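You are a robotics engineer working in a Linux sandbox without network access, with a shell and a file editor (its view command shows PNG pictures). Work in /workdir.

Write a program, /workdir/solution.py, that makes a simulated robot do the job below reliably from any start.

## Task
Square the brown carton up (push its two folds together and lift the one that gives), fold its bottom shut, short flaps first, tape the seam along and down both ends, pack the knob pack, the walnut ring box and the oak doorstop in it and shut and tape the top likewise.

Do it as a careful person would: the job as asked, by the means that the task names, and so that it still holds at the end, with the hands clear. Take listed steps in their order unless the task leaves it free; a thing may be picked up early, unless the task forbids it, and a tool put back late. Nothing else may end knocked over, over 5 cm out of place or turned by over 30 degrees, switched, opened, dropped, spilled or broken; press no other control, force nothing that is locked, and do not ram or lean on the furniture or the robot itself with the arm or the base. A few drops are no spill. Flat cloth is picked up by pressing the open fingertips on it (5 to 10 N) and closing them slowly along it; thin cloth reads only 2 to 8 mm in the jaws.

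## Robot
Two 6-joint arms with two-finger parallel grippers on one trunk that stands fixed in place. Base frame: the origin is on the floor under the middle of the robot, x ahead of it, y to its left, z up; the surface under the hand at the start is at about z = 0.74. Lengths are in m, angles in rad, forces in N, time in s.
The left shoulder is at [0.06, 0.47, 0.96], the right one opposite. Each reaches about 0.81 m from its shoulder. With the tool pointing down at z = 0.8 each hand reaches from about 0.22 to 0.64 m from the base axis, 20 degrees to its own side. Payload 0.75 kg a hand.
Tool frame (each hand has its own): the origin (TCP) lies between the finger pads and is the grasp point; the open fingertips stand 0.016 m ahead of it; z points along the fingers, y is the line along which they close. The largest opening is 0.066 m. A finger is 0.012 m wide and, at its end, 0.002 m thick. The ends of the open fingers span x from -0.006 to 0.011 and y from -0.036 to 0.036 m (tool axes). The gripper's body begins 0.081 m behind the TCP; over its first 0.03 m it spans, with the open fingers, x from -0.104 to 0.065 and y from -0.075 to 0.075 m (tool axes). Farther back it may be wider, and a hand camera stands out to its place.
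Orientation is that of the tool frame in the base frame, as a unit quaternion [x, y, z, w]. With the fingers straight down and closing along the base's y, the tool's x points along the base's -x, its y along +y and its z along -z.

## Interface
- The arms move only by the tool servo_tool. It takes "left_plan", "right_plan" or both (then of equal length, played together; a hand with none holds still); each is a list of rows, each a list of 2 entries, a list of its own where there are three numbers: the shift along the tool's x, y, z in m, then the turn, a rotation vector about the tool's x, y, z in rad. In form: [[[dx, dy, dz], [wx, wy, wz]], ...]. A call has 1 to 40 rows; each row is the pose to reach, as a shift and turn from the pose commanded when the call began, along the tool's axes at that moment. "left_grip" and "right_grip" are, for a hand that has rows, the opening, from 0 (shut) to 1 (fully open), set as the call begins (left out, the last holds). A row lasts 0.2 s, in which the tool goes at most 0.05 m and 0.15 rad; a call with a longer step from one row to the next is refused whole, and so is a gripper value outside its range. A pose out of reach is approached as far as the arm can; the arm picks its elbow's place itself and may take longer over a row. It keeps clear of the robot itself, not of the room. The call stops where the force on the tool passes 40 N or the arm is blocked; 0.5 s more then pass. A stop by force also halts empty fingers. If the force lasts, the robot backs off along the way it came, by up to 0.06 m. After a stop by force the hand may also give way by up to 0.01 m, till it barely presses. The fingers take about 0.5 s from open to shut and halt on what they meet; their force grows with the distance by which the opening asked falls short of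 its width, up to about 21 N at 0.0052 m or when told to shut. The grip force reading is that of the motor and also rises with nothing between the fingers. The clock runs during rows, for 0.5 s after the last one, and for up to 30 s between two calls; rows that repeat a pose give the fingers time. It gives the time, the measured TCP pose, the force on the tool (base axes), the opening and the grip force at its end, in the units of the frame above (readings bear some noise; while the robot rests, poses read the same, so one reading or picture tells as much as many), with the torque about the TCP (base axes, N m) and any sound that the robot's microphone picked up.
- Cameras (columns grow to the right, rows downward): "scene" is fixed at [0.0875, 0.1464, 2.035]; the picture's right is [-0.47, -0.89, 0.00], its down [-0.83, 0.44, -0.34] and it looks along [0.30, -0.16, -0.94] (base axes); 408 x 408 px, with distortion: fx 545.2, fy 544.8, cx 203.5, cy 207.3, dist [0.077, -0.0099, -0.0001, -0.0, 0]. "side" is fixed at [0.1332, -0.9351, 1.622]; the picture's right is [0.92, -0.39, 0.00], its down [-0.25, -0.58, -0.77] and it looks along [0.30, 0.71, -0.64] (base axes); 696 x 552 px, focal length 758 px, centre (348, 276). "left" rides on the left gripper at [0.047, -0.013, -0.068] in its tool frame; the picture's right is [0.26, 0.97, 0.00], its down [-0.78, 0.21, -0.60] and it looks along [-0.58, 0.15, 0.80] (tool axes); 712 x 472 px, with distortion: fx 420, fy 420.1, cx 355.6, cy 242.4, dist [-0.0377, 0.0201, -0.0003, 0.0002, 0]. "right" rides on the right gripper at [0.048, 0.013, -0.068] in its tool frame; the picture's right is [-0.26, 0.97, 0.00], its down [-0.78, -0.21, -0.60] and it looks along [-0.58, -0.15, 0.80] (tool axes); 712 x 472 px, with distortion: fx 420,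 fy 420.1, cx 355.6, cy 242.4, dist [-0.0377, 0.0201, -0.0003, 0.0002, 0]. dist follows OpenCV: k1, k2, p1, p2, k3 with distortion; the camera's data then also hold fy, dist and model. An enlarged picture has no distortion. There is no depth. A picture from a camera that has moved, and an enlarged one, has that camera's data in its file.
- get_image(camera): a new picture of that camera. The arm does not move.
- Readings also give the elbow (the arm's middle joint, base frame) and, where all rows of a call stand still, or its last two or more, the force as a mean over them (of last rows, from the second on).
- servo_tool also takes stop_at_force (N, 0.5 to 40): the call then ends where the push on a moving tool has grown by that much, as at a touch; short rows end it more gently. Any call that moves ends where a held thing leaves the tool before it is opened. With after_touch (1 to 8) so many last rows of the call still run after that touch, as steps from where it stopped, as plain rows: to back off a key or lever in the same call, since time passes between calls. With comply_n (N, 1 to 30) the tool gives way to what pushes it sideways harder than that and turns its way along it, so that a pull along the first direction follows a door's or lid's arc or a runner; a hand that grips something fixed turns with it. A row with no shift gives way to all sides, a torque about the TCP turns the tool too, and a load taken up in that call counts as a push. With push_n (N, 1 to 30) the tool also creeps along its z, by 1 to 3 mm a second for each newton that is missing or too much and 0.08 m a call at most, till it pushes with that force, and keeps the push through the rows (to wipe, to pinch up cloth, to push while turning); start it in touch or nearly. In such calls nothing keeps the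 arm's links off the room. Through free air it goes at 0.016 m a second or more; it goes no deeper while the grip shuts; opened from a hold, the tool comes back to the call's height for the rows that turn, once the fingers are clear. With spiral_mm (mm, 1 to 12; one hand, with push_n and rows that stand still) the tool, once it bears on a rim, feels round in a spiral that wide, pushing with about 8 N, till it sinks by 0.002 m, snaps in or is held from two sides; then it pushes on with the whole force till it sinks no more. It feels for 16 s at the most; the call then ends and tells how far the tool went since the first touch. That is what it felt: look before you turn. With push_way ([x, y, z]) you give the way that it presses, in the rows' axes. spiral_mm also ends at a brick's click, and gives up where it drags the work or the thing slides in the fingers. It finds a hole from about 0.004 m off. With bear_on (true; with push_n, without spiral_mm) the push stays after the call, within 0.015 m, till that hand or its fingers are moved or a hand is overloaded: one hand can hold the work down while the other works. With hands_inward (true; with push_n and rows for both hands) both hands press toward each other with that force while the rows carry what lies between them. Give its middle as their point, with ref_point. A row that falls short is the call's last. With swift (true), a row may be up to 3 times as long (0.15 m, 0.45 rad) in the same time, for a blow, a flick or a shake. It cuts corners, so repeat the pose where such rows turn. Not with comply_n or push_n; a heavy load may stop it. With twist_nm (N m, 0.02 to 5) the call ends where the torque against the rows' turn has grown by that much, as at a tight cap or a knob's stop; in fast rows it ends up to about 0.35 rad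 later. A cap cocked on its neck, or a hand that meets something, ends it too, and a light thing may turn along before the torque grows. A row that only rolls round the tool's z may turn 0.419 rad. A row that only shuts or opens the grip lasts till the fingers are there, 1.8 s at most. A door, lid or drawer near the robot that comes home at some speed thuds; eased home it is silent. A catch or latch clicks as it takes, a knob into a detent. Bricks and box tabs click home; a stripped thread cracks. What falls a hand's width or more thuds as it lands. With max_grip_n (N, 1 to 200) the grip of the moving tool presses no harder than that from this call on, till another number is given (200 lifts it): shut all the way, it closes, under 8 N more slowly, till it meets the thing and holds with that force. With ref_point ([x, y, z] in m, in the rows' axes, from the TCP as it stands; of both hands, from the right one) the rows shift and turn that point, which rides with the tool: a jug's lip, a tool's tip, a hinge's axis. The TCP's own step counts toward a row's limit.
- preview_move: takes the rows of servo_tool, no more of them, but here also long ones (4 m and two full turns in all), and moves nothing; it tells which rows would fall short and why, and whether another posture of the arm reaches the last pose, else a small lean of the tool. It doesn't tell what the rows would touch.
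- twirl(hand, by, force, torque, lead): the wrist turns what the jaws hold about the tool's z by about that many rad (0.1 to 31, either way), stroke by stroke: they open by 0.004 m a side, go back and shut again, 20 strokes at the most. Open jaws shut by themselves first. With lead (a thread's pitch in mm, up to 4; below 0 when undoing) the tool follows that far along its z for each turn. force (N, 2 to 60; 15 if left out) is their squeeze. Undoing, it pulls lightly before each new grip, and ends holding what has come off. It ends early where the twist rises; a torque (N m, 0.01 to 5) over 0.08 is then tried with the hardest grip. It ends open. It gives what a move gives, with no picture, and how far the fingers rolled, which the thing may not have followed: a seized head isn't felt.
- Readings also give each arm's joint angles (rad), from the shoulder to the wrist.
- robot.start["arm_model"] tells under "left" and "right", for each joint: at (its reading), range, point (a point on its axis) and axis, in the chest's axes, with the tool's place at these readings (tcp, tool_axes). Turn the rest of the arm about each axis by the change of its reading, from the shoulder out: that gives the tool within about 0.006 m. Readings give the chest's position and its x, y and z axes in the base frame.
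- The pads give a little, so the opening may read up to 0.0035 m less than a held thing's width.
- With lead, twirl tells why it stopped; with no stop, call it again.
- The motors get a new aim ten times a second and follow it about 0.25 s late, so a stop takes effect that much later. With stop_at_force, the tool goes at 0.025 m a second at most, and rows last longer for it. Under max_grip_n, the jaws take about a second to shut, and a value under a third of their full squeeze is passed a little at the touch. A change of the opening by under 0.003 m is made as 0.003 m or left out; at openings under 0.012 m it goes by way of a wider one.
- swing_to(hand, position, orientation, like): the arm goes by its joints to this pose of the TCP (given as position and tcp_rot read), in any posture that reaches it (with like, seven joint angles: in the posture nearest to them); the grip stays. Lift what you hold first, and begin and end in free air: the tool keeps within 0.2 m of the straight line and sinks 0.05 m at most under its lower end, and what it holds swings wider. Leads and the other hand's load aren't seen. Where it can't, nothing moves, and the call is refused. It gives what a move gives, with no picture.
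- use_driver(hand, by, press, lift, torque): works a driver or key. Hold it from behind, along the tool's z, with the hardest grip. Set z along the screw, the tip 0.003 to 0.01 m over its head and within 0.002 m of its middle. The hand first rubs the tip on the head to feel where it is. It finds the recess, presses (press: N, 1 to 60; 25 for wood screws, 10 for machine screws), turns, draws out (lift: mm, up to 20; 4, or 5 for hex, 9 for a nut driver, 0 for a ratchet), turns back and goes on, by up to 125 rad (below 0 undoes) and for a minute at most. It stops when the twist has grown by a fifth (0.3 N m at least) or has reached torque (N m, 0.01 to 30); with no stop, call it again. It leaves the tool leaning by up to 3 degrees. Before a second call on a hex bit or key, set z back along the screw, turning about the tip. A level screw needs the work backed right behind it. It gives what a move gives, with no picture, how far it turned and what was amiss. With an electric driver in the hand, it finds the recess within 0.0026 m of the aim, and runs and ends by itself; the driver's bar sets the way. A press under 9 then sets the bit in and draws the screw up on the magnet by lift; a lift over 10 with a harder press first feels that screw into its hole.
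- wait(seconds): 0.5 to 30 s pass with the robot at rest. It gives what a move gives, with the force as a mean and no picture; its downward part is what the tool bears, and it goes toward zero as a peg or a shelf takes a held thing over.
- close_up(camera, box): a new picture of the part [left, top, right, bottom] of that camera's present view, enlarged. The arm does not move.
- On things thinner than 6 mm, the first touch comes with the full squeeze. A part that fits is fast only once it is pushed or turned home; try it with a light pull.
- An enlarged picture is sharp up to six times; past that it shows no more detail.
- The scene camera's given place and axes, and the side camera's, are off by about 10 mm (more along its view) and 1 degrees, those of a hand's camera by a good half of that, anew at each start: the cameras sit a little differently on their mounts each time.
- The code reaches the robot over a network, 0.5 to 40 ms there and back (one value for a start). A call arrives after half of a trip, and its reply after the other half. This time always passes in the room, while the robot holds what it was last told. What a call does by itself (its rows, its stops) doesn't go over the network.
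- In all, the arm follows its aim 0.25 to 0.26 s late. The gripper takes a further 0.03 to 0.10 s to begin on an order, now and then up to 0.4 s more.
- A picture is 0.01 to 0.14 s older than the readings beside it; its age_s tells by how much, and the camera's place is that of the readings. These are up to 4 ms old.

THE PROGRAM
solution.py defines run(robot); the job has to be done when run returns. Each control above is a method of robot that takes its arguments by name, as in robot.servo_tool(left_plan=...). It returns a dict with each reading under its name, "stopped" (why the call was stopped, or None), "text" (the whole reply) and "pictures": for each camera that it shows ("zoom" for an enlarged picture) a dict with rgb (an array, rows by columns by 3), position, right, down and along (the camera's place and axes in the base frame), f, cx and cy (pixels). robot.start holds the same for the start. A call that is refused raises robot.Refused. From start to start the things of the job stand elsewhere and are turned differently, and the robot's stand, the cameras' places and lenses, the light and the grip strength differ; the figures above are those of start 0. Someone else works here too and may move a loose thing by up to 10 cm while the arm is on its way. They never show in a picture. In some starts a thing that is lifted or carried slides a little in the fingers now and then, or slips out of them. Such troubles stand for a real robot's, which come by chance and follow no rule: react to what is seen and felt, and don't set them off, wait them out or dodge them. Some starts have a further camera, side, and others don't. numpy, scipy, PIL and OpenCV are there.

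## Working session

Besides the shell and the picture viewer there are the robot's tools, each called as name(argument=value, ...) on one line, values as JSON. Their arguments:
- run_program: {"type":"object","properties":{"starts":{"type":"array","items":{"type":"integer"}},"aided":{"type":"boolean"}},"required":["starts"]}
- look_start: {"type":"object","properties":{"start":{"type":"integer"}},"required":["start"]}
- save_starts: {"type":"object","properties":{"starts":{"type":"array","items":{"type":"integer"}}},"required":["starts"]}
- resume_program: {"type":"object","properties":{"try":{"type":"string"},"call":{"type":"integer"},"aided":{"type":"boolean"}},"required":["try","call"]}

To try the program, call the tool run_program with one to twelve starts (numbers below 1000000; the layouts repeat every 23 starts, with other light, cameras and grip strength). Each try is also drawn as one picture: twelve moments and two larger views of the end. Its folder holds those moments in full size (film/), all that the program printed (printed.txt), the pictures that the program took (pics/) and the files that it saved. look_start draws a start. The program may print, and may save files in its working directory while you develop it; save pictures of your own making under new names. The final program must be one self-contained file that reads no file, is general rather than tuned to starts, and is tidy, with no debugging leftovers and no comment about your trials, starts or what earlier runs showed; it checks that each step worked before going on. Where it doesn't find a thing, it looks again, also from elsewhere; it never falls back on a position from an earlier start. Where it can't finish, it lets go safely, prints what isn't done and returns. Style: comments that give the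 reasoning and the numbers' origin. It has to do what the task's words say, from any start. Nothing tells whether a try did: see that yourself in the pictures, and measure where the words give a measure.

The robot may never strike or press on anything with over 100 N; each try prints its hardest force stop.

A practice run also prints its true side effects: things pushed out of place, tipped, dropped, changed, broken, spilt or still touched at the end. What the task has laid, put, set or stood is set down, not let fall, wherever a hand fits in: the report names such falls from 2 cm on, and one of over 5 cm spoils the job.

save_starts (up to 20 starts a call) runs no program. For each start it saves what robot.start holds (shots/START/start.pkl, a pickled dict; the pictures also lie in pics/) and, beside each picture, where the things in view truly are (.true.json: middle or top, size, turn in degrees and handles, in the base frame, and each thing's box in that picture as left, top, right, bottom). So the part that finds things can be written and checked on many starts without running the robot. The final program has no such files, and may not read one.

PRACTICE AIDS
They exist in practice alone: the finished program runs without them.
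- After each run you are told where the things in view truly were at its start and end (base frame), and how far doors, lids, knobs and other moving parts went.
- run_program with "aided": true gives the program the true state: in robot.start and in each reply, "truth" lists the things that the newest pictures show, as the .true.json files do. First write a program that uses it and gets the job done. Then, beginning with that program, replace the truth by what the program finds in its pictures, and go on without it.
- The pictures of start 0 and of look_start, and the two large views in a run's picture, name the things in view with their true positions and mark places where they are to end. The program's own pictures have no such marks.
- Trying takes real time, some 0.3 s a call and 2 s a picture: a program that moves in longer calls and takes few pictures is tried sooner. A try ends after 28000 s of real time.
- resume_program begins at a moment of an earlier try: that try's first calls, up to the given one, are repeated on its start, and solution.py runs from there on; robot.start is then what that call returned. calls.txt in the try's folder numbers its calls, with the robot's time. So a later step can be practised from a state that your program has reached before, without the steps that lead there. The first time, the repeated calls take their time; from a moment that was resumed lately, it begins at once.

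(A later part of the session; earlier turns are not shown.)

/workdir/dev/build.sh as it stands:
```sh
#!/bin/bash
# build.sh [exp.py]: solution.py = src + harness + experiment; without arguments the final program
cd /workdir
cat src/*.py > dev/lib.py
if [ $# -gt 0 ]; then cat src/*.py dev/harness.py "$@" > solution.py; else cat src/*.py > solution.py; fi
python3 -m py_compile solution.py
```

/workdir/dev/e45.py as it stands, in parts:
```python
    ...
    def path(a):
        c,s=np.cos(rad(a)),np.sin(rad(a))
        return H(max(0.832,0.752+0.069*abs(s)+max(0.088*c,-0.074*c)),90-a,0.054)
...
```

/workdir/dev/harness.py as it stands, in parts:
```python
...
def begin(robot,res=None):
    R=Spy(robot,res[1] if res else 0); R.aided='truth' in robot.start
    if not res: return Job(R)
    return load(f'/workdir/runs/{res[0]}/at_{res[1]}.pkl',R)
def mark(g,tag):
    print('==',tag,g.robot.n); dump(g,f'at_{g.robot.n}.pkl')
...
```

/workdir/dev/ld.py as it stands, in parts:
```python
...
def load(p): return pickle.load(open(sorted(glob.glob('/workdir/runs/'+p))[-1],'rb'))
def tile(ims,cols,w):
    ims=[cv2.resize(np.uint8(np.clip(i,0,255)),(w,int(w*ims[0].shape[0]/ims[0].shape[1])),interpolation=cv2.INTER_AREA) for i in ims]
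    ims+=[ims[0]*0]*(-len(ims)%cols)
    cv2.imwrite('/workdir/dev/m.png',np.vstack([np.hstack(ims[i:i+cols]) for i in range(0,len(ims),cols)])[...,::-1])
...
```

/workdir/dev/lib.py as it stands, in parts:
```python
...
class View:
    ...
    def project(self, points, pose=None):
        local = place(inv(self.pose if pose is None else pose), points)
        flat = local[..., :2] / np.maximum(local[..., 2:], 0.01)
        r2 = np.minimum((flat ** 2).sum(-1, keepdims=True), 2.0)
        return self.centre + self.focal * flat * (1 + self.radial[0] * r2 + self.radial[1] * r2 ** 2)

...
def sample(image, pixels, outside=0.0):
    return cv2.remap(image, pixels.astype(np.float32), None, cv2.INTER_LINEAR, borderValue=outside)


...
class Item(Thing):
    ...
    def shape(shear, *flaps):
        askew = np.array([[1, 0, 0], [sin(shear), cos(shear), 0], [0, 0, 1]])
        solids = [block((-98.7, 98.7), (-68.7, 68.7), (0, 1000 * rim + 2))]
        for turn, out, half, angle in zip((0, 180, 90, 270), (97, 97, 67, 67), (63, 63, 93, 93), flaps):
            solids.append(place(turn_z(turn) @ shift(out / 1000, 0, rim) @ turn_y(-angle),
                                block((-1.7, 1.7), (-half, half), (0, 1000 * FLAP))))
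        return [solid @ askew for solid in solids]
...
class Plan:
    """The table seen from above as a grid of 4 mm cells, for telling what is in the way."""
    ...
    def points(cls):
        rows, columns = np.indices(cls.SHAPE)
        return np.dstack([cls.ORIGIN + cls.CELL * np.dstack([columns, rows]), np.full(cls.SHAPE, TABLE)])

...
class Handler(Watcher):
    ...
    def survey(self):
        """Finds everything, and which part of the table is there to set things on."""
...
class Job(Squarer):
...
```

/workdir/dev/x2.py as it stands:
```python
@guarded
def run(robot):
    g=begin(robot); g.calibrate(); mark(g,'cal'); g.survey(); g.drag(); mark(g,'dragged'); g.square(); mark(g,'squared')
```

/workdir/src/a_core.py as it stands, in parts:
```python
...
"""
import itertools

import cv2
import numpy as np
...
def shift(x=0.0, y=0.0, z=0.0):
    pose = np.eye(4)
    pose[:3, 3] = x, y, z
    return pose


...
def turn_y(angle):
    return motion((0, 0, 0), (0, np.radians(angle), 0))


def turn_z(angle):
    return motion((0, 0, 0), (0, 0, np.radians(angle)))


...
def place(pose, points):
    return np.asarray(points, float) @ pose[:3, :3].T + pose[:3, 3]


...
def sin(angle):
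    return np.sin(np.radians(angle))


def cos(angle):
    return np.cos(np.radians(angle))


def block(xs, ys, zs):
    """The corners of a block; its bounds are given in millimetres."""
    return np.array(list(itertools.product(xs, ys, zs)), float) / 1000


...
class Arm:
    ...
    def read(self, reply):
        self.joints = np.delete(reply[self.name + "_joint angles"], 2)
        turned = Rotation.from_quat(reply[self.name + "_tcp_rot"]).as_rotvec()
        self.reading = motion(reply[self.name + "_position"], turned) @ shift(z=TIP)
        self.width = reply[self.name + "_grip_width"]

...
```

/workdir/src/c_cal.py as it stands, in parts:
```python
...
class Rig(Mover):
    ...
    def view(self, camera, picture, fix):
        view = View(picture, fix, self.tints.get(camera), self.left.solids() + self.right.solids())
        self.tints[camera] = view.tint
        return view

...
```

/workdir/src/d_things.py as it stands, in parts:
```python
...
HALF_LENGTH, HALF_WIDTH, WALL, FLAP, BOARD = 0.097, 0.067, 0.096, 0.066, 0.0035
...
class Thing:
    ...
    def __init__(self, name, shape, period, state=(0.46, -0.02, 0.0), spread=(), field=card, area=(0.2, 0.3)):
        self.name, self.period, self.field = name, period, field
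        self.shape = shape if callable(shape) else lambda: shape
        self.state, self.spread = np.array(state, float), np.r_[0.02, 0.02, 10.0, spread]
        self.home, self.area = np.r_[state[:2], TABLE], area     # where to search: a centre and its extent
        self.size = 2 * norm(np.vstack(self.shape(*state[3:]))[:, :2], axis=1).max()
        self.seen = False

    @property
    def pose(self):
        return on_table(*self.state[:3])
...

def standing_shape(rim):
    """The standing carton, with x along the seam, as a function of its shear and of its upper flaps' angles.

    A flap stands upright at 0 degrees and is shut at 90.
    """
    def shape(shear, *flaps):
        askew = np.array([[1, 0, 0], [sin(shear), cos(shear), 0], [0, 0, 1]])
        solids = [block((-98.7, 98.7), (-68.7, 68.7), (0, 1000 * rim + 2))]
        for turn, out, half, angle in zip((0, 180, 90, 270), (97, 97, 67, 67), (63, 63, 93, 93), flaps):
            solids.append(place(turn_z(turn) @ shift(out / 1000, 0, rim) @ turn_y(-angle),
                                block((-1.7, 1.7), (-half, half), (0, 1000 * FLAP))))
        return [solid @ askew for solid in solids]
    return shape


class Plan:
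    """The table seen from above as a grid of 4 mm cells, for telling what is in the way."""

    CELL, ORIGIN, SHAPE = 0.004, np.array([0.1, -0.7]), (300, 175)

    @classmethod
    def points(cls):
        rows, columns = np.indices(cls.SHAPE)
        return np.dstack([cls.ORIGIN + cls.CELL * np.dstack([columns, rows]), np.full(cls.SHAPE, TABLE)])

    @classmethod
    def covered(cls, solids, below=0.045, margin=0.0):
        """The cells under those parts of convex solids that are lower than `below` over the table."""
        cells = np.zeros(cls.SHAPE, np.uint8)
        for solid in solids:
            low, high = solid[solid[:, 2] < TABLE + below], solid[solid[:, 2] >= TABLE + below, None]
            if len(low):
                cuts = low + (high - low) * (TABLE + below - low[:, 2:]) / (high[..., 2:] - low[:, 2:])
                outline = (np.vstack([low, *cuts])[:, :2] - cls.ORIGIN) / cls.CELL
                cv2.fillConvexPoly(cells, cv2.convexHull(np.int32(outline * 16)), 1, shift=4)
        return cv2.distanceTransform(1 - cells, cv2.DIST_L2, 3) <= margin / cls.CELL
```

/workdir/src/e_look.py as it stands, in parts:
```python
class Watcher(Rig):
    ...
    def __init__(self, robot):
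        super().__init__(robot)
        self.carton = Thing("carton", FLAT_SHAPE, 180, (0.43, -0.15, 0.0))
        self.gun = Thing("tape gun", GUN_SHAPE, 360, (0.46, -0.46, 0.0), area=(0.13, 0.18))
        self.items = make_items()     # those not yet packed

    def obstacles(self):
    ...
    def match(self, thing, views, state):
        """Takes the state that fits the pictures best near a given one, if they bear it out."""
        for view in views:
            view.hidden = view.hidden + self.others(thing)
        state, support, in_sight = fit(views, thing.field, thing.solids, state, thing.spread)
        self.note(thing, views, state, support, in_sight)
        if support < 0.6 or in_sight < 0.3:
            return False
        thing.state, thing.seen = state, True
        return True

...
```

```bash
cd /workdir && cat src/g_square.py src/z_job.py
```

```text
# ------------------------------------------------------------------------------------ squaring up

WORK = np.array([0.37, -0.03])      # where both hands reach all of the standing carton
TUBE_X = 0.45                       # nearer in, the wrists meet the robot's stand when they take the lying carton


class Squarer(Handler):
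    """Turns the flat carton into a tube that stands bottom up."""

    def find_flat(self):
        """The outline is the same after half a turn, but the dark slots between the flaps lie off the middle."""
        self.find(self.carton)
        view = self.close_view(self.carton, self.carton.state)
        light = np.where(view.mask(view.hidden), 1.0, view.light)
        xs, ys = np.meshgrid(np.linspace(-0.038, -0.02, 19), np.r_[-0.105:-0.06:0.005, 0.06:0.105:0.005])
        slots = [view.project(place(self.carton.pose @ turn_z(turn), np.dstack([xs, ys, 0 * xs + 0.008])))
                 for turn in (0, 180)]
        dark = [np.minimum(sample(light, pixels).min(1), 0).mean() for pixels in slots]
        self.carton.state[2] = wrap(self.carton.state[2] + 180 * np.argmin(dark))

    def fold_hands(self, flat, angle=0.0, gap=0.0, lift=0.0, left_lean=18):
        """The shut fingertips on the two folds, with the right one swung up by an angle about its wall's crease.

        A tip that rests on the table has its leading corner 3 mm up at a lean of 18 degrees, and 6 mm at 36.
        So the left one meets only the lower layer and the right one the upper, and the squeeze parts them.
        """
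        frame, wall = flat @ turn_z(90), 0.127
        left = shift(0, HALF_FLAT + gap, 0.0099 * sin(left_lean) + lift) @ self.left.leaning(left_lean, -90)
        right = (shift(0, wall - HALF_FLAT - wall * cos(angle) - gap, 0.0099 * sin(36) + wall * sin(angle) + lift)
                 @ self.right.leaning(36, -90))
        return {self.left: frame @ left @ shift(x=0.0014), self.right: frame @ right @ shift(x=0.0014)}

    def squaring_room(self, flat):
        """The solids that the carton and the hands take up on the table from squaring to standing."""
        poses = [*self.fold_hands(flat, gap=0.025).values(), *self.fold_hands(flat).values(),
                 self.fold_hands(flat, gap=0.03, left_lean=45)[self.left]]
        tube = on_table(TUBE_X, flat[1, 3] + HALF_FLAT - HALF_LENGTH, -90)
        return ([solid for pose in poses for solid in hand_at(pose, 0)] + [place(flat, solid) for solid in FLAT_SHAPE]
                + [np.vstack([place(tube, lying_shape(90)[0]), place(on_table(*WORK, -90), standing_shape(WALL)(0)[0])])])

    def squaring_place(self):
        """As far to the right as the left arm and the tape gun allow, which leaves the most room for the items."""
        gun = Plan.covered(self.gun.solids(), 1.0, 0.012)
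        for y in np.arange(-0.21, 0, 0.01):
            if not (Plan.covered(self.squaring_room(on_table(0.385, y, -90)), 0.064) & gun).any():
                break
        return on_table(0.385, y, -90)

    def drag_path(self, target):
        """Up to a quarter turn toward the target. Large turns are made midway between the stand, leaflet and gun."""
        x, y, yaw = self.carton.state
        turn = np.clip(wrap(yaw_of(target) - yaw), -90, 90)
        stops = [self.carton.pose, on_table(*target[:2, 3], yaw + turn)]
        if abs(turn) > 30:
            y = max(target[1, 3], np.vstack(self.gun.solids())[:, 1].max() + 0.21)
            stops[1:1] = on_table(0.41, y, yaw), on_table(0.41, y, yaw + turn)
        return stops[:1] + interpolate({0: stops[0]}, {0: stops[1:]}, 0.02, 0.1)[0]

    def drag(self):
        """Slides the flat carton under two fingertips until its folds face the hands."""
        def tips(path, height):
            across = inv(path[len(path) // 2]) @ shift(*path[len(path) // 2][:3, 3])
            return {arm: [shift(*place(pose @ across, (0, arm.side * 0.08, height))) @ arm.leaning(30, -90)
                          for pose in path] for arm in self.arms}

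        def plan():
            self.find_flat()
            path = self.drag_path(target)
            self.make_room([place(pose, solid) for pose in path for solid in FLAT_SHAPE] + self.squaring_room(target),
                           self.standing_room())
            return {arm: tips(path, 0.08)[arm][:1] + poses for arm, poses in tips(path, 0.012).items()}

        for _ in range(5):
            self.find_flat()
            target = self.squaring_place()
            if np.all(np.less(distance(self.carton.pose, target), (0.012, 0.08))):
                return self.make_room(self.squaring_room(self.carton.pose), self.standing_room())
            self.close_in(self.carton, plan, grip=0.0)
            paths, press = tips(self.drag_path(target), 0.012), {arm: (0, 0, -10) for arm in self.arms}
            self.settle({arm: shift(z=0.015) @ path[0] for arm, path in paths.items()}, within=0.004)
            self.move({arm: path[0] for arm, path in paths.items()}, step=0.006, push=press)
            self.settle(paths, within=0.004, axes=LEVEL, step=0.015, push=press)
            self.rise(self.arms, 0.07, step=0.015)
            self.carton.state[:] = *self.drag_path(target)[-1][:2, 3], yaw_of(self.drag_path(target)[-1])
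            self.park()
        raise Failed("the flat carton does not slide into place")

    def feel_table(self):
        """Presses both shut hands on the table, which ties the heights of arms and camera to it."""
        for depth in (0.018, 0.008, 0.008):
            self.rise(self.arms, -depth, step=0.005)
            if min(arm.pose[2, 3] - arm.goal[2, 3] for arm in self.arms) > 0.008:
                self.touches += [(arm, arm.joints, inv(arm.nominal(arm.joints)) @ arm.reading) for arm in self.arms]
                self.solve()
                return
        raise Failed("the table is not felt")

    def square(self):
        """Pushes the two folds together and lifts the right one, on past square, as the creases spring back."""
        left, right, flat = self.left, self.right, self.carton
        self.close_in(flat, lambda: {arm: [self.fold_hands(flat.pose, gap=0.025, lift=0.08)[arm], pose]
                                     for arm, pose in self.fold_hands(flat.pose).items()}, grip=0.0)
        self.settle(self.fold_hands(flat.pose, gap=0.022, lift=0.008), step=0.015)
        self.feel_table()
        self.move(self.fold_hands(flat.pose, gap=0.022))
        if not self.match(flat, [self.close_view(flat, flat.state)], flat.state):
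            raise Failed("the flat carton is not between the hands")
        frame = (flat.pose @ turn_z(90))[:3, :3]

        def fold(angles, squeeze, lift, **pose):
            """The squeeze acts from fold to fold, the lift along the right fold's arc."""
            chord = np.array([0, 0.195 + 0.127 * cos(angles[-1]), -0.127 * sin(angles[-1])])
            force = squeeze * chord / norm(chord) + lift * np.array([0, sin(angles[-1]), cos(angles[-1])])
            poses = [self.fold_hands(flat.pose, angle, **pose) for angle in angles]
            self.move({arm: [hands[arm] for hands in poses] for arm in self.arms}, step=0.008,
                      push={right: frame @ force, left: frame @ (0, -force[1], -1.5)})
            self.debug(angles[-1])

        self.move(self.fold_hands(flat.pose), step=0.005, push={arm: (0, 0, -2) for arm in self.arms})
        fold([0], 10, -1)
        fold([0], 18, 3)
        fold([5, 10, 15], 18, 7)
        fold([25, 35, 45], 9, 6)
        if abs(norm(left.pose[:3, 3] - right.pose[:3, 3]) - 0.298) > 0.01:
            raise Failed("the fold did not give")
        fold([55], 6, 4, left_lean=45)
        fold([65, 75, 85, 95, 105], 3, 4, left_lean=45)
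        self.move({left: [self.fold_hands(flat.pose, gap=0.03, left_lean=45)[left],
                          self.fold_hands(flat.pose, gap=0.12, lift=0.1, left_lean=45)[left]]})
        for angles, down in (([115, 125, 135, 145], 6), ([130, 115, 100, 85, 70], 0)):
            self.move({right: [self.fold_hands(flat.pose, angle)[right] for angle in angles]}, step=0.008, hold=5,
                      push={right: (0, 0, -down)})
            self.debug(angles[-1])
        self.move({right: shift(0, -0.03, 0.06) @ right.goal})
        self.carton = Thing("carton", lying_shape, 180, (*place(flat.pose, (0.0985 - HALF_FLAT, 0, 0))[:2], flat.state[2], 85), [8])
        self.carton.seen = True
        self.park()
        self.find(self.carton)
        if self.carton.state[3] < 72:
            raise Failed("the carton has sprung back")

    def debug(self, *a):
        pass

    def standing_room(self):
        return [place(on_table(*WORK), cylinder(0, 0, 125, (0, 160)))] + [
            place(on_table(*WORK), block((-50, 50), (side * 150, side * 215), (0, 160))) for side in (1, -1)]

    def attempt(self, step, *arguments, tries=3, quietly=False):
        step(*arguments)


class Job(Squarer):
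    pass
```

```bash
cd /workdir && python3 - <<'E'
import re
p='src/d_things.py'; s=open(p).read()
s=s.replace('''        self.shape = shape if callable(shape) else lambda: shape
''','''        self.shape = shape if callable(shape) else partial(list, shape)
''')
old=s[s.index('def standing_shape(rim):'):s.index('class Plan:')]
new='''def standing_shape(rim, shear, *flaps):
    """The standing carton, with x along the seam. An upper flap stands upright at 0 degrees and is shut at 90."""
    askew = np.array([[1, 0, 0], [sin(shear), cos(shear), 0], [0, 0, 1]])
    solids = [block((-98.7, 98.7), (-68.7, 68.7), (0, 1000 * rim + 2))]
    for turn, out, half, angle in zip((0, 180, 90, 270), (97, 97, 67, 67), (63, 63, 93, 93), flaps):
        solids.append(place(turn_z(turn) @ shift(out / 1000, 0, rim) @ turn_y(-angle),
                            block((-1.7, 1.7), (-half, half), (0, 1000 * FLAP))))
    return [solid @ askew for solid in solids]


'''
s=s.replace(old,new); open(p,'w').write(s)
p='src/a_core.py'; s=open(p).read()
s=s.replace('import itertools\n','import itertools\nfrom functools import partial\n'); open(p,'w').write(s)
p='src/g_square.py'; s=open(p).read()
s=s.replace('standing_shape(WALL)(0)[0]','standing_shape(WALL, 0)[0]'); open(p,'w').write(s)
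E
dev/build.sh dev/x2.py; cat dev/tab.py | head -30; python3 dev/tab.py; cat dev/ld.py
```

```text
import sys; sys.path.insert(0,'/workdir/dev')
from tru import *
import numpy as np
for s in range(23):
    T=things(s)
    d=pickle.load(open(f'/workdir/shots/{s}/start.pkl','rb'))
    def f(n):
        t=T.get(n)
        if not t: return '-'.ljust(19)
        c=t.get('centre',t.get('top'))
        return f"{c[0]:.2f},{c[1]:+.2f},{t['yaw']:+4.0f}".ljust(19)
    print(f'{s:2d}','S' if 'side' in d['pictures'] else ' ',f('brown carton'),f('red tape gun'),f('knob pack'),f('walnut ring box'),f('oak doorstop'),f('carton leaflet'))
 0 S 0.39,-0.11,  -2     0.46,-0.46, +14     0.33,+0.20,-173     0.60,+0.18,-127     0.39,+0.10, +30     0.75,-0.15, -90    
 1 S 0.46,-0.09,-110     -                   0.57,+0.14, +24     0.36,+0.08, +71     0.40,+0.20,-154     -                  
 2 S 0.35,-0.09, -94     -                   0.53,+0.06,  +8     0.40,+0.08, -30     0.36,+0.20,+122     -                  
 3 S 0.50,-0.12,-101     0.47,-0.42,  +6     0.50,+0.04, -12     0.31,+0.14, -36     0.47,+0.19,+162     -                  
 4 S 0.47,-0.10,-105     0.46,-0.46, +14     0.43,+0.09,+160     0.31,-0.01, -89     0.51,+0.17,  +7     0.75,-0.16, -92    
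 5 S 0.41,-0.12,-118     0.42,-0.41, +10     0.56,+0.19,-176     0.39,+0.21, -65     0.45,+0.09, +39     0.73,-0.16, -93    
 6 S 0.32,-0.14,-101     0.41,-0.54, +15     0.52,-0.07, -52     0.36,+0.03,+142     0.49,+0.10,-169     0.71,-0.25, -90    
 7 S 0.39,-0.14, -90     -                   0.46,+0.03,+169     0.33,+0.15,  -8     0.48,+0.12,-165     -                  
 8 S 0.35,-0.22, -78     0.43,-0.50, +10     0.55,-0.03, -77     0.55,+0.09,-135     0.37,+0.05,+115     0.70,-0.26, -89    
 9 S -                   0.47,-0.54, +11     0.42,-0.04, +14     0.40,+0.05, -91     0.50,+0.09,+129     -                  
10 S 0.46,-0.19, -74     0.46,-0.49,  +5     0.52,+0.02,+136     0.33,-0.01,  +9     0.46,+0.12,+167     0.74,-0.21, -90    
11 S 0.41,-0.07, -68     -                   0.60,+0.12, -99     0.35,+0.15,+140     0.47,+0.14,  -4     -                  
12 S 0.41,-0.15, -78     -                   0.49,+0.05,+176     0.55,+0.13, -49     0.34,+0.13,+179     -                  
13 S 0.39,-0.09, -90     0.43,-0.46, +10     0.55,+0.01, +97     0.39,+0.18, +20     0.47,+0.12, +88     0.72,-0.15, -90    
14 S 0.42,-0.13, -81     0.50,-0.44, +15     0.61,+0.05, -90     0.37,+0.04, -61     0.47,+0.19,+178     0.82,-0.15, -90    
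15 S 0.47,-0.12,-103     0.47,-0.44, +18     0.57,+0.12, +60     0.32,+0.05,  +0     0.48,+0.12, -94     -                  
16 S 0.39,-0.19, -90     -                   0.43,-0.01, -11     0.33,-0.05, +31     0.31,+0.07, +31     -                  
17 S 0.41,-0.17, -92     0.47,-0.48,  +1     0.59,-0.14,+108     0.31,+0.08,+121     0.50,+0.01,-101     0.75,-0.25, -89    
18 S 0.34,-0.10, -21     0.42,-0.37,  +3     0.43,+0.05,+142     0.32,+0.13, +68     0.47,+0.22, -31     0.71,-0.09, -87    
19 S 0.47,-0.13,-105     -                   0.50,+0.05,-122     0.59,+0.17,+112     0.45,+0.17,  -4     -                  
20 S 0.44,-0.14, -90     -                   0.61,-0.05,+121     0.32,+0.12, +63     0.55,+0.15,+141     -                  
21 S 0.36,-0.20,-110     -                   0.38,-0.03, +15     0.32,+0.09, -55     0.51,+0.03,-110     -                  
22 S 0.39,-0.12, -98     -                   0.55,+0.02,  +0     0.58,+0.19,-159     0.37,+0.10, -85     -                  
import sys,pickle,glob,time; sys.path.insert(0,'/workdir/dev')
import lib; from lib import *
sys.modules['<run_path>']=lib
np.set_printoptions(precision=3, suppress=True, linewidth=200)
def load(p): return pickle.load(open(sorted(glob.glob('/workdir/runs/'+p))[-1],'rb'))
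def tile(ims,cols,w):
    ims=[cv2.resize(np.uint8(np.clip(i,0,255)),(w,int(w*ims[0].shape[0]/ims[0].shape[1])),interpolation=cv2.INTER_AREA) for i in ims]
    ims+=[ims[0]*0]*(-len(ims)%cols)
    cv2.imwrite('/workdir/dev/m.png',np.vstack([np.hstack(ims[i:i+cols]) for i in range(0,len(ims),cols)])[...,::-1])
def draw(view,solids,found=(),k=1,col=(0,255,0),im=None):
    im=cv2.resize(view.rgb,None,fx=k,fy=k,interpolation=cv2.INTER_CUBIC).clip(0,255).astype(np.uint8) if im is None else im
    for s in solids: cv2.polylines(im,[cv2.convexHull(np.int32(((view.project(s)+.5)*k-.5)*16))],True,col,1,cv2.LINE_AA,4)
    for p in found: cv2.circle(im,tuple(np.int32((p+.5)*k)),1,(255,0,0),-1)
    return im
```

run_program(starts=[13], aided=true)

```text
start 13: the program ran to its end; ended at 201 s after 89 calls; force stops 0; side effects: none; picture: runs/070_start13/film.png
truly, at the start (base frame, m): brown carton middle [0.39, -0.09, 0.742], turned -90.0 degrees; knob pack middle [0.55, 0.005, 0.756], turned 97.0 degrees; brown carton inside top [0.348, -0.09, 0.808], turned -90.0 degrees; walnut ring box middle [0.393, 0.183, 0.759], turned 20.0 degrees; oak doorstop middle [0.466, 0.117, 0.757], turned 88.0 degrees; brown carton front bottom flap middle [0.309, -0.09, 0.742], turned to 0.0 degrees (shut 90.0, open 0.0); brown carton left bottom flap middle [0.313, -0.06, 0.748], turned to 0.0 degrees (shut 90.0, open 0.0); brown carton back bottom flap middle [0.309, -0.22, 0.75], turned to 0.0 degrees (shut 90.0, open 0.0); brown carton left wall middle [0.39, -0.06, 0.748], turned to 2.0 degrees (shut 90.0, open 0.0); brown carton back wall middle [0.39, -0.22, 0.75], turned to 178.0 degrees (shut 90.0, open 0.0); brown carton left top flap middle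 [0.467, -0.06, 0.748], turned to 0.0 degrees (shut 90.0, open 0.0); brown carton front top flap middle [0.471, -0.09, 0.742], turned to 0.0 degrees (shut 90.0, open 0.0); brown carton back top flap middle [0.471, -0.22, 0.75], turned to 0.0 degrees (shut 90.0, open 0.0); red tape gun middle [0.434, -0.461, 0.769], turned 10.0 degrees; carton leaflet middle [0.719, -0.155, 0.873], turned -90.0 degrees
truly, at the end (base frame, m): brown carton middle [0.39, -0.09, 0.742], turned -90.0 degrees; knob pack middle [0.55, 0.005, 0.756], turned 97.0 degrees; brown carton inside top [0.348, -0.09, 0.808], turned -90.0 degrees; walnut ring box middle [0.585, 0.216, 0.759], turned 0.0 degrees; oak doorstop middle [0.466, 0.117, 0.757], turned 88.0 degrees
truly, parts that move: brown carton front bottom flap turns from 90 (shut) to 0 (open) degrees: 0 at the start, 0 to 0 on the way, 0 at the end; brown carton left bottom flap turns from 90 (shut) to 0 (open) degrees: 0 at the start, 0 to 0 on the way, 0 at the end; brown carton back bottom flap turns from 90 (shut) to 0 (open) degrees: 0 at the start, 0 to 0 on the way, 0 at the end; brown carton left wall turns from 90 (shut) to 0 (open) degrees: 2 at the start, 2 to 2 on the way, 2 at the end; brown carton back wall turns from 90 (shut) to 0 (open) degrees: 178 at the start, 178 to 178 on the way, 178 at the end; brown carton left top flap turns from 90 (shut) to 0 (open) degrees: 0 at the start, 0 to 0 on the way, 0 at the end; brown carton front top flap turns from 90 (shut) to 0 (open) degrees: 0 at the start, 0 to 0 on the way, 0 at the end; brown carton back top flap turns from 90 (shut) to 0 (open) degrees: 0 at the start, 0 to 0 on the way, 0 at the end
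== cal 48
50 see carton [ 388 -154] [-90] 0.89 1.00 | ([0.39, -0.09], -90.0)
52 see tape g [ 444 -413] [-68] 0.64 0.86 | 
54 see knob p [547   6] [-83] 0.99 1.00 | ([0.55, 0.005], 97.0)
56 see oak do [464 119] [88] 0.94 1.00 | ([0.466, 0.117], 88.0)
58 see walnut [390 185] [20] 0.96 1.00 | ([0.393, 0.183], 20.0)
60 see carton [ 388 -154] [-90] 0.86 0.96 | ([0.39, -0.09], -90.0)
62 see carton [ 388 -154] [-90] 0.88 0.96 | ([0.39, -0.09], -90.0)
64 see knob p [547   6] [-83] 0.99 1.00 | ([0.55, 0.005], 97.0)
65 see oak do [464 119] [88] 0.98 1.00 | ([0.466, 0.117], 88.0)
66 see walnut [390 185] [20] 0.99 1.00 | ([0.393, 0.183], 20.0)
70 see walnut [390 184] [20] 0.96 0.55 | ([0.393, 0.183], 20.0)
86 see knob p [547   6] [-83] 0.99 1.00 | ([0.55, 0.005], 97.0)
87 see oak do [464 119] [88] 0.97 1.00 | ([0.466, 0.117], 88.0)
88 see walnut [582 218] [1] 0.98 1.00 | ([0.585, 0.216], 0.0)
Traceback (most recent call last):
  File "solution.py", line 949, in pick
    self.close_in(item, plan, by_hand=True, grip=1.0)
    ~~~~~~~~~~~~~^^^^^^^^^^^^^^^^^^^^^^^^^^^^^^^^^^^^
  File "solution.py", line 869, in close_in
    paths, before = plan(), thing.pose
                    ~~~~^^
  File "solution.py", line 944, in plan
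    way[:] = choose()
             ~~~~~~^^
  File "solution.py", line 973, in choose
    raise Failed(f"there is no room for the {item.name}")
<run_path>.Failed: there is no room for the oak doorstop
```

```bash
cd /workdir && ls runs/070_start13 runs/070_start13/pics | head -60; cat > dev/sees.py <<'E'
import sys,glob,cv2,numpy as np
# sees.py runglob cols width pattern...
d=sorted(glob.glob('/workdir/runs/'+sys.argv[1]))[-1]; cols,w=int(sys.argv[2]),int(sys.argv[3])
fs=[f for p in sys.argv[4:] for f in sorted(glob.glob(d+'/'+p))]
ims=[cv2.imread(f) for f in fs]
h=max(int(w*i.shape[0]/i.shape[1]) for i in ims)
out=[]
for f,i in zip(fs,ims):
    r=cv2.resize(i,(w,int(w*i.shape[0]/i.shape[1])),interpolation=cv2.INTER_AREA); c=np.zeros((h,w,3),np.uint8); c[:len(r)]=r
    cv2.putText(c,f.split('/')[-1][:14],(3,h-6),0,0.45,(0,255,255),1); out.append(c)
out+=[out[0]*0]*(-len(out)%cols)
cv2.imwrite('/workdir/dev/m.png',np.vstack([np.hstack(out[i:i+cols]) for i in range(0,len(out),cols)]))
print(len(fs))
E
python3 dev/sees.py '070*' 3 400 'see_05[02]*' 'see_070*' 'pics/051*.png' 'pics/059*.png' 'see_088*'
```

```text
runs/070_start13:
at_48.pkl
calls.txt
film
film.png
pics
printed.txt
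see_050_0.jpg
see_052_0.jpg
see_054_0.jpg
see_056_0.jpg
see_058_0.jpg
see_060_0.jpg
see_062_0.jpg
see_064_0.jpg
see_065_0.jpg
see_066_0.jpg
see_070_0.jpg
see_086_0.jpg
see_087_0.jpg
see_088_0.jpg
solution.py

runs/070_start13/pics:
000_left.json
000_left.png
000_right.json
000_right.png
000_scene.json
000_scene.png
000_side.json
000_side.png
002_scene.json
002_scene.png
005_left.json
005_left.png
008_zoom.json
008_zoom.png
011_zoom.json
011_zoom.png
014_zoom.json
014_zoom.png
017_zoom.json
017_zoom.png
023_zoom.json
023_zoom.png
026_zoom.json
026_zoom.png
029_zoom.json
029_zoom.png
032_zoom.json
032_zoom.png
036_right.json
036_right.png
039_zoom.json
039_zoom.png
042_zoom.json
042_zoom.png
044_zoom.json
044_zoom.png
4
```

View /workdir/dev/m.png

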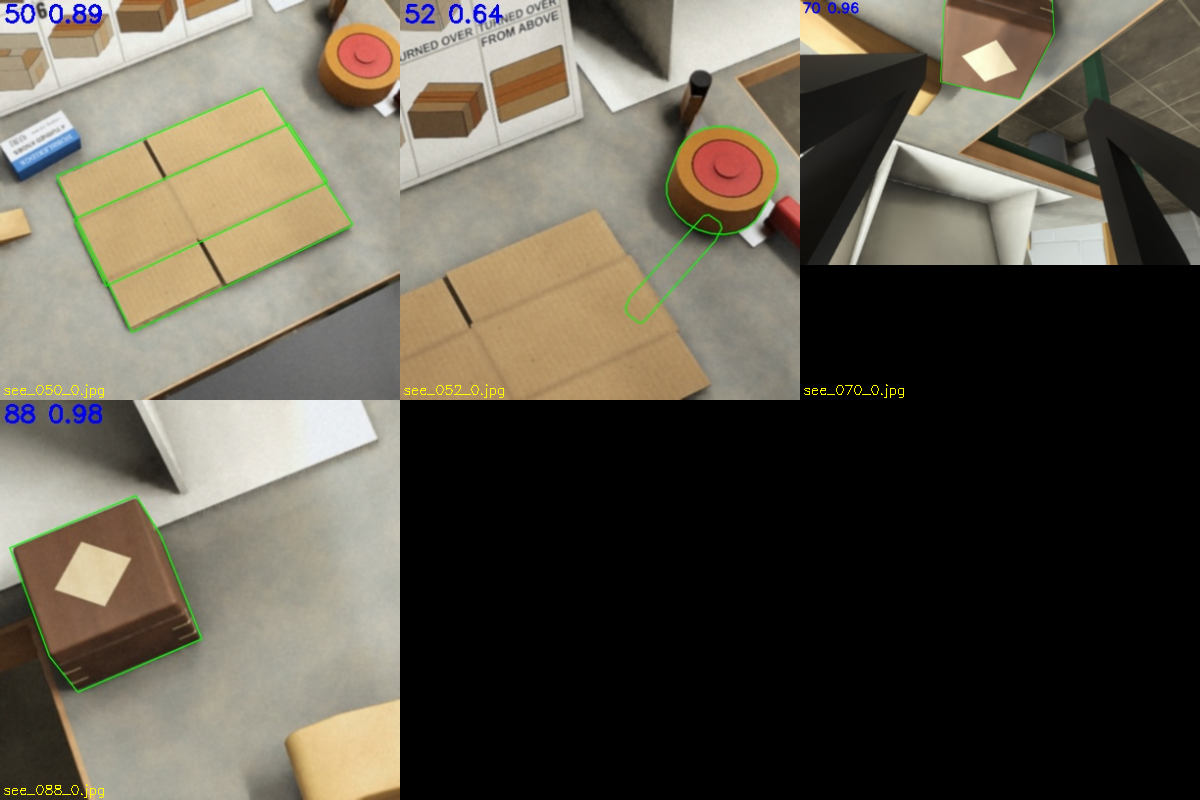

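```bash
cd /workdir && cat > dev/x3.py <<'E'
@guarded
def run(robot):
    g=begin(robot,('070_start13',48)); g.survey(); mark(g,'surveyed')
E
python3 - <<'E'
p='/workdir/src/e_look.py'; s=open(p).read()
s=s.replace("if support < 0.6 or in_sight < 0.3:","if support < 0.6 or in_sight < thing.telling:")
s=s.replace('''area=(0.13, 0.18))
''','''area=(0.13, 0.18))
        self.gun.telling = 0.9        # its round roll alone does not tell how it is turned
''')
open(p,'w').write(s)
p='/workdir/src/d_things.py'; s=open(p).read()
s=s.replace('''        self.seen = False

    @property
    def pose''','''        self.seen, self.telling = False, 0.3    # the share of its outline that has to be in sight

    @property
    def pose''')
open(p,'w').write(s)
E
sed -n 1,200p runs/070_start13/calls.txt | cut -c1-100 | sed -n 48,56p
```

```text
48 151.4 s servo_tool
49 153.1 s close_up
50 153.2 s close_up
51 153.2 s close_up
52 153.4 s close_up
53 153.4 s close_up
54 153.5 s close_up
55 153.5 s close_up
56 153.6 s close_up
```

```bash
cd /workdir && ls -t dev | head -40; cat dev/tru.py; grep -l "edge" dev/*.py | head
```

```text
x3.py
m.png
sees.py
lib.py
pr.sh
x2.py
harness.py
x1.py
ld.py
t8.py
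build.sh
fitt.py
fite.py
e46.py
t7.py
e45.py
kin.py
t6.py
e44.py
e43.py
e42.py
e40.py
e41.py
t5.py
e39.py
e38.py
e37.py
t4.py
e36.py
e35.py
e34.py
e33.py
e32.py
e31.py
e30.py
t3.py
rect.py
e29.py
e28.py
e27.py
import json,glob,pickle
def things(s):
    T={}
    for f in glob.glob(f'/workdir/shots/{s}/pics/*.true.json'):
        for t in json.load(open(f))['things']: T[t['name']]=t
    return T
if __name__=='__main__':
    for s in range(23):
        T=things(s)
        d=pickle.load(open(f'/workdir/shots/{s}/start.pkl','rb'))
        print(s,list(d['pictures']), d['chest position'], d['arm_model']['left']['point'][1], d['pictures']['scene']['position'], d['pictures']['scene']['rgb'].shape)
        for n,t in T.items():
            if 'flap' in n or 'wall' in n: continue
            print('    ',n,t.get('centre',t.get('top')),t.get('size'),t.get('yaw'),t.get('handles',''))
dev/lib.py
```

```bash
cd /workdir && cat > dev/fake.py <<'E'
import sys; sys.path.insert(0,'/workdir/dev')
from ld import *
from tru import things
class FakeRobot:
    def __init__(s,n): s.start=pickle.load(open(f'/workdir/shots/{n}/start.pkl','rb'))
def ortho(view,cell=0.004):
    P=Plan.points(); return sample(view.rgb,view.project(P),0.0)
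if __name__=='__main__':
    ims=[]
    for n in range(23):
        g=Job(FakeRobot(n)); im=ortho(g.scene).astype(np.uint8)
        im=np.ascontiguousarray(im.transpose(1,0,2)[::-1,::-1])[10:165,15:]
        im=np.ascontiguousarray(im)
        for y in (0.15,0.2,0.25,0.3): c=int(299-(y+0.7)/0.004)-15; cv2.line(im,(c,0),(c,8),(255,0,0))
        cv2.putText(im,str(n),(250,20),0,0.6,(255,255,0),1); ims.append(im)
    tile(ims,4,380)
E
python3 dev/fake.py
```

```text
(no output)
```

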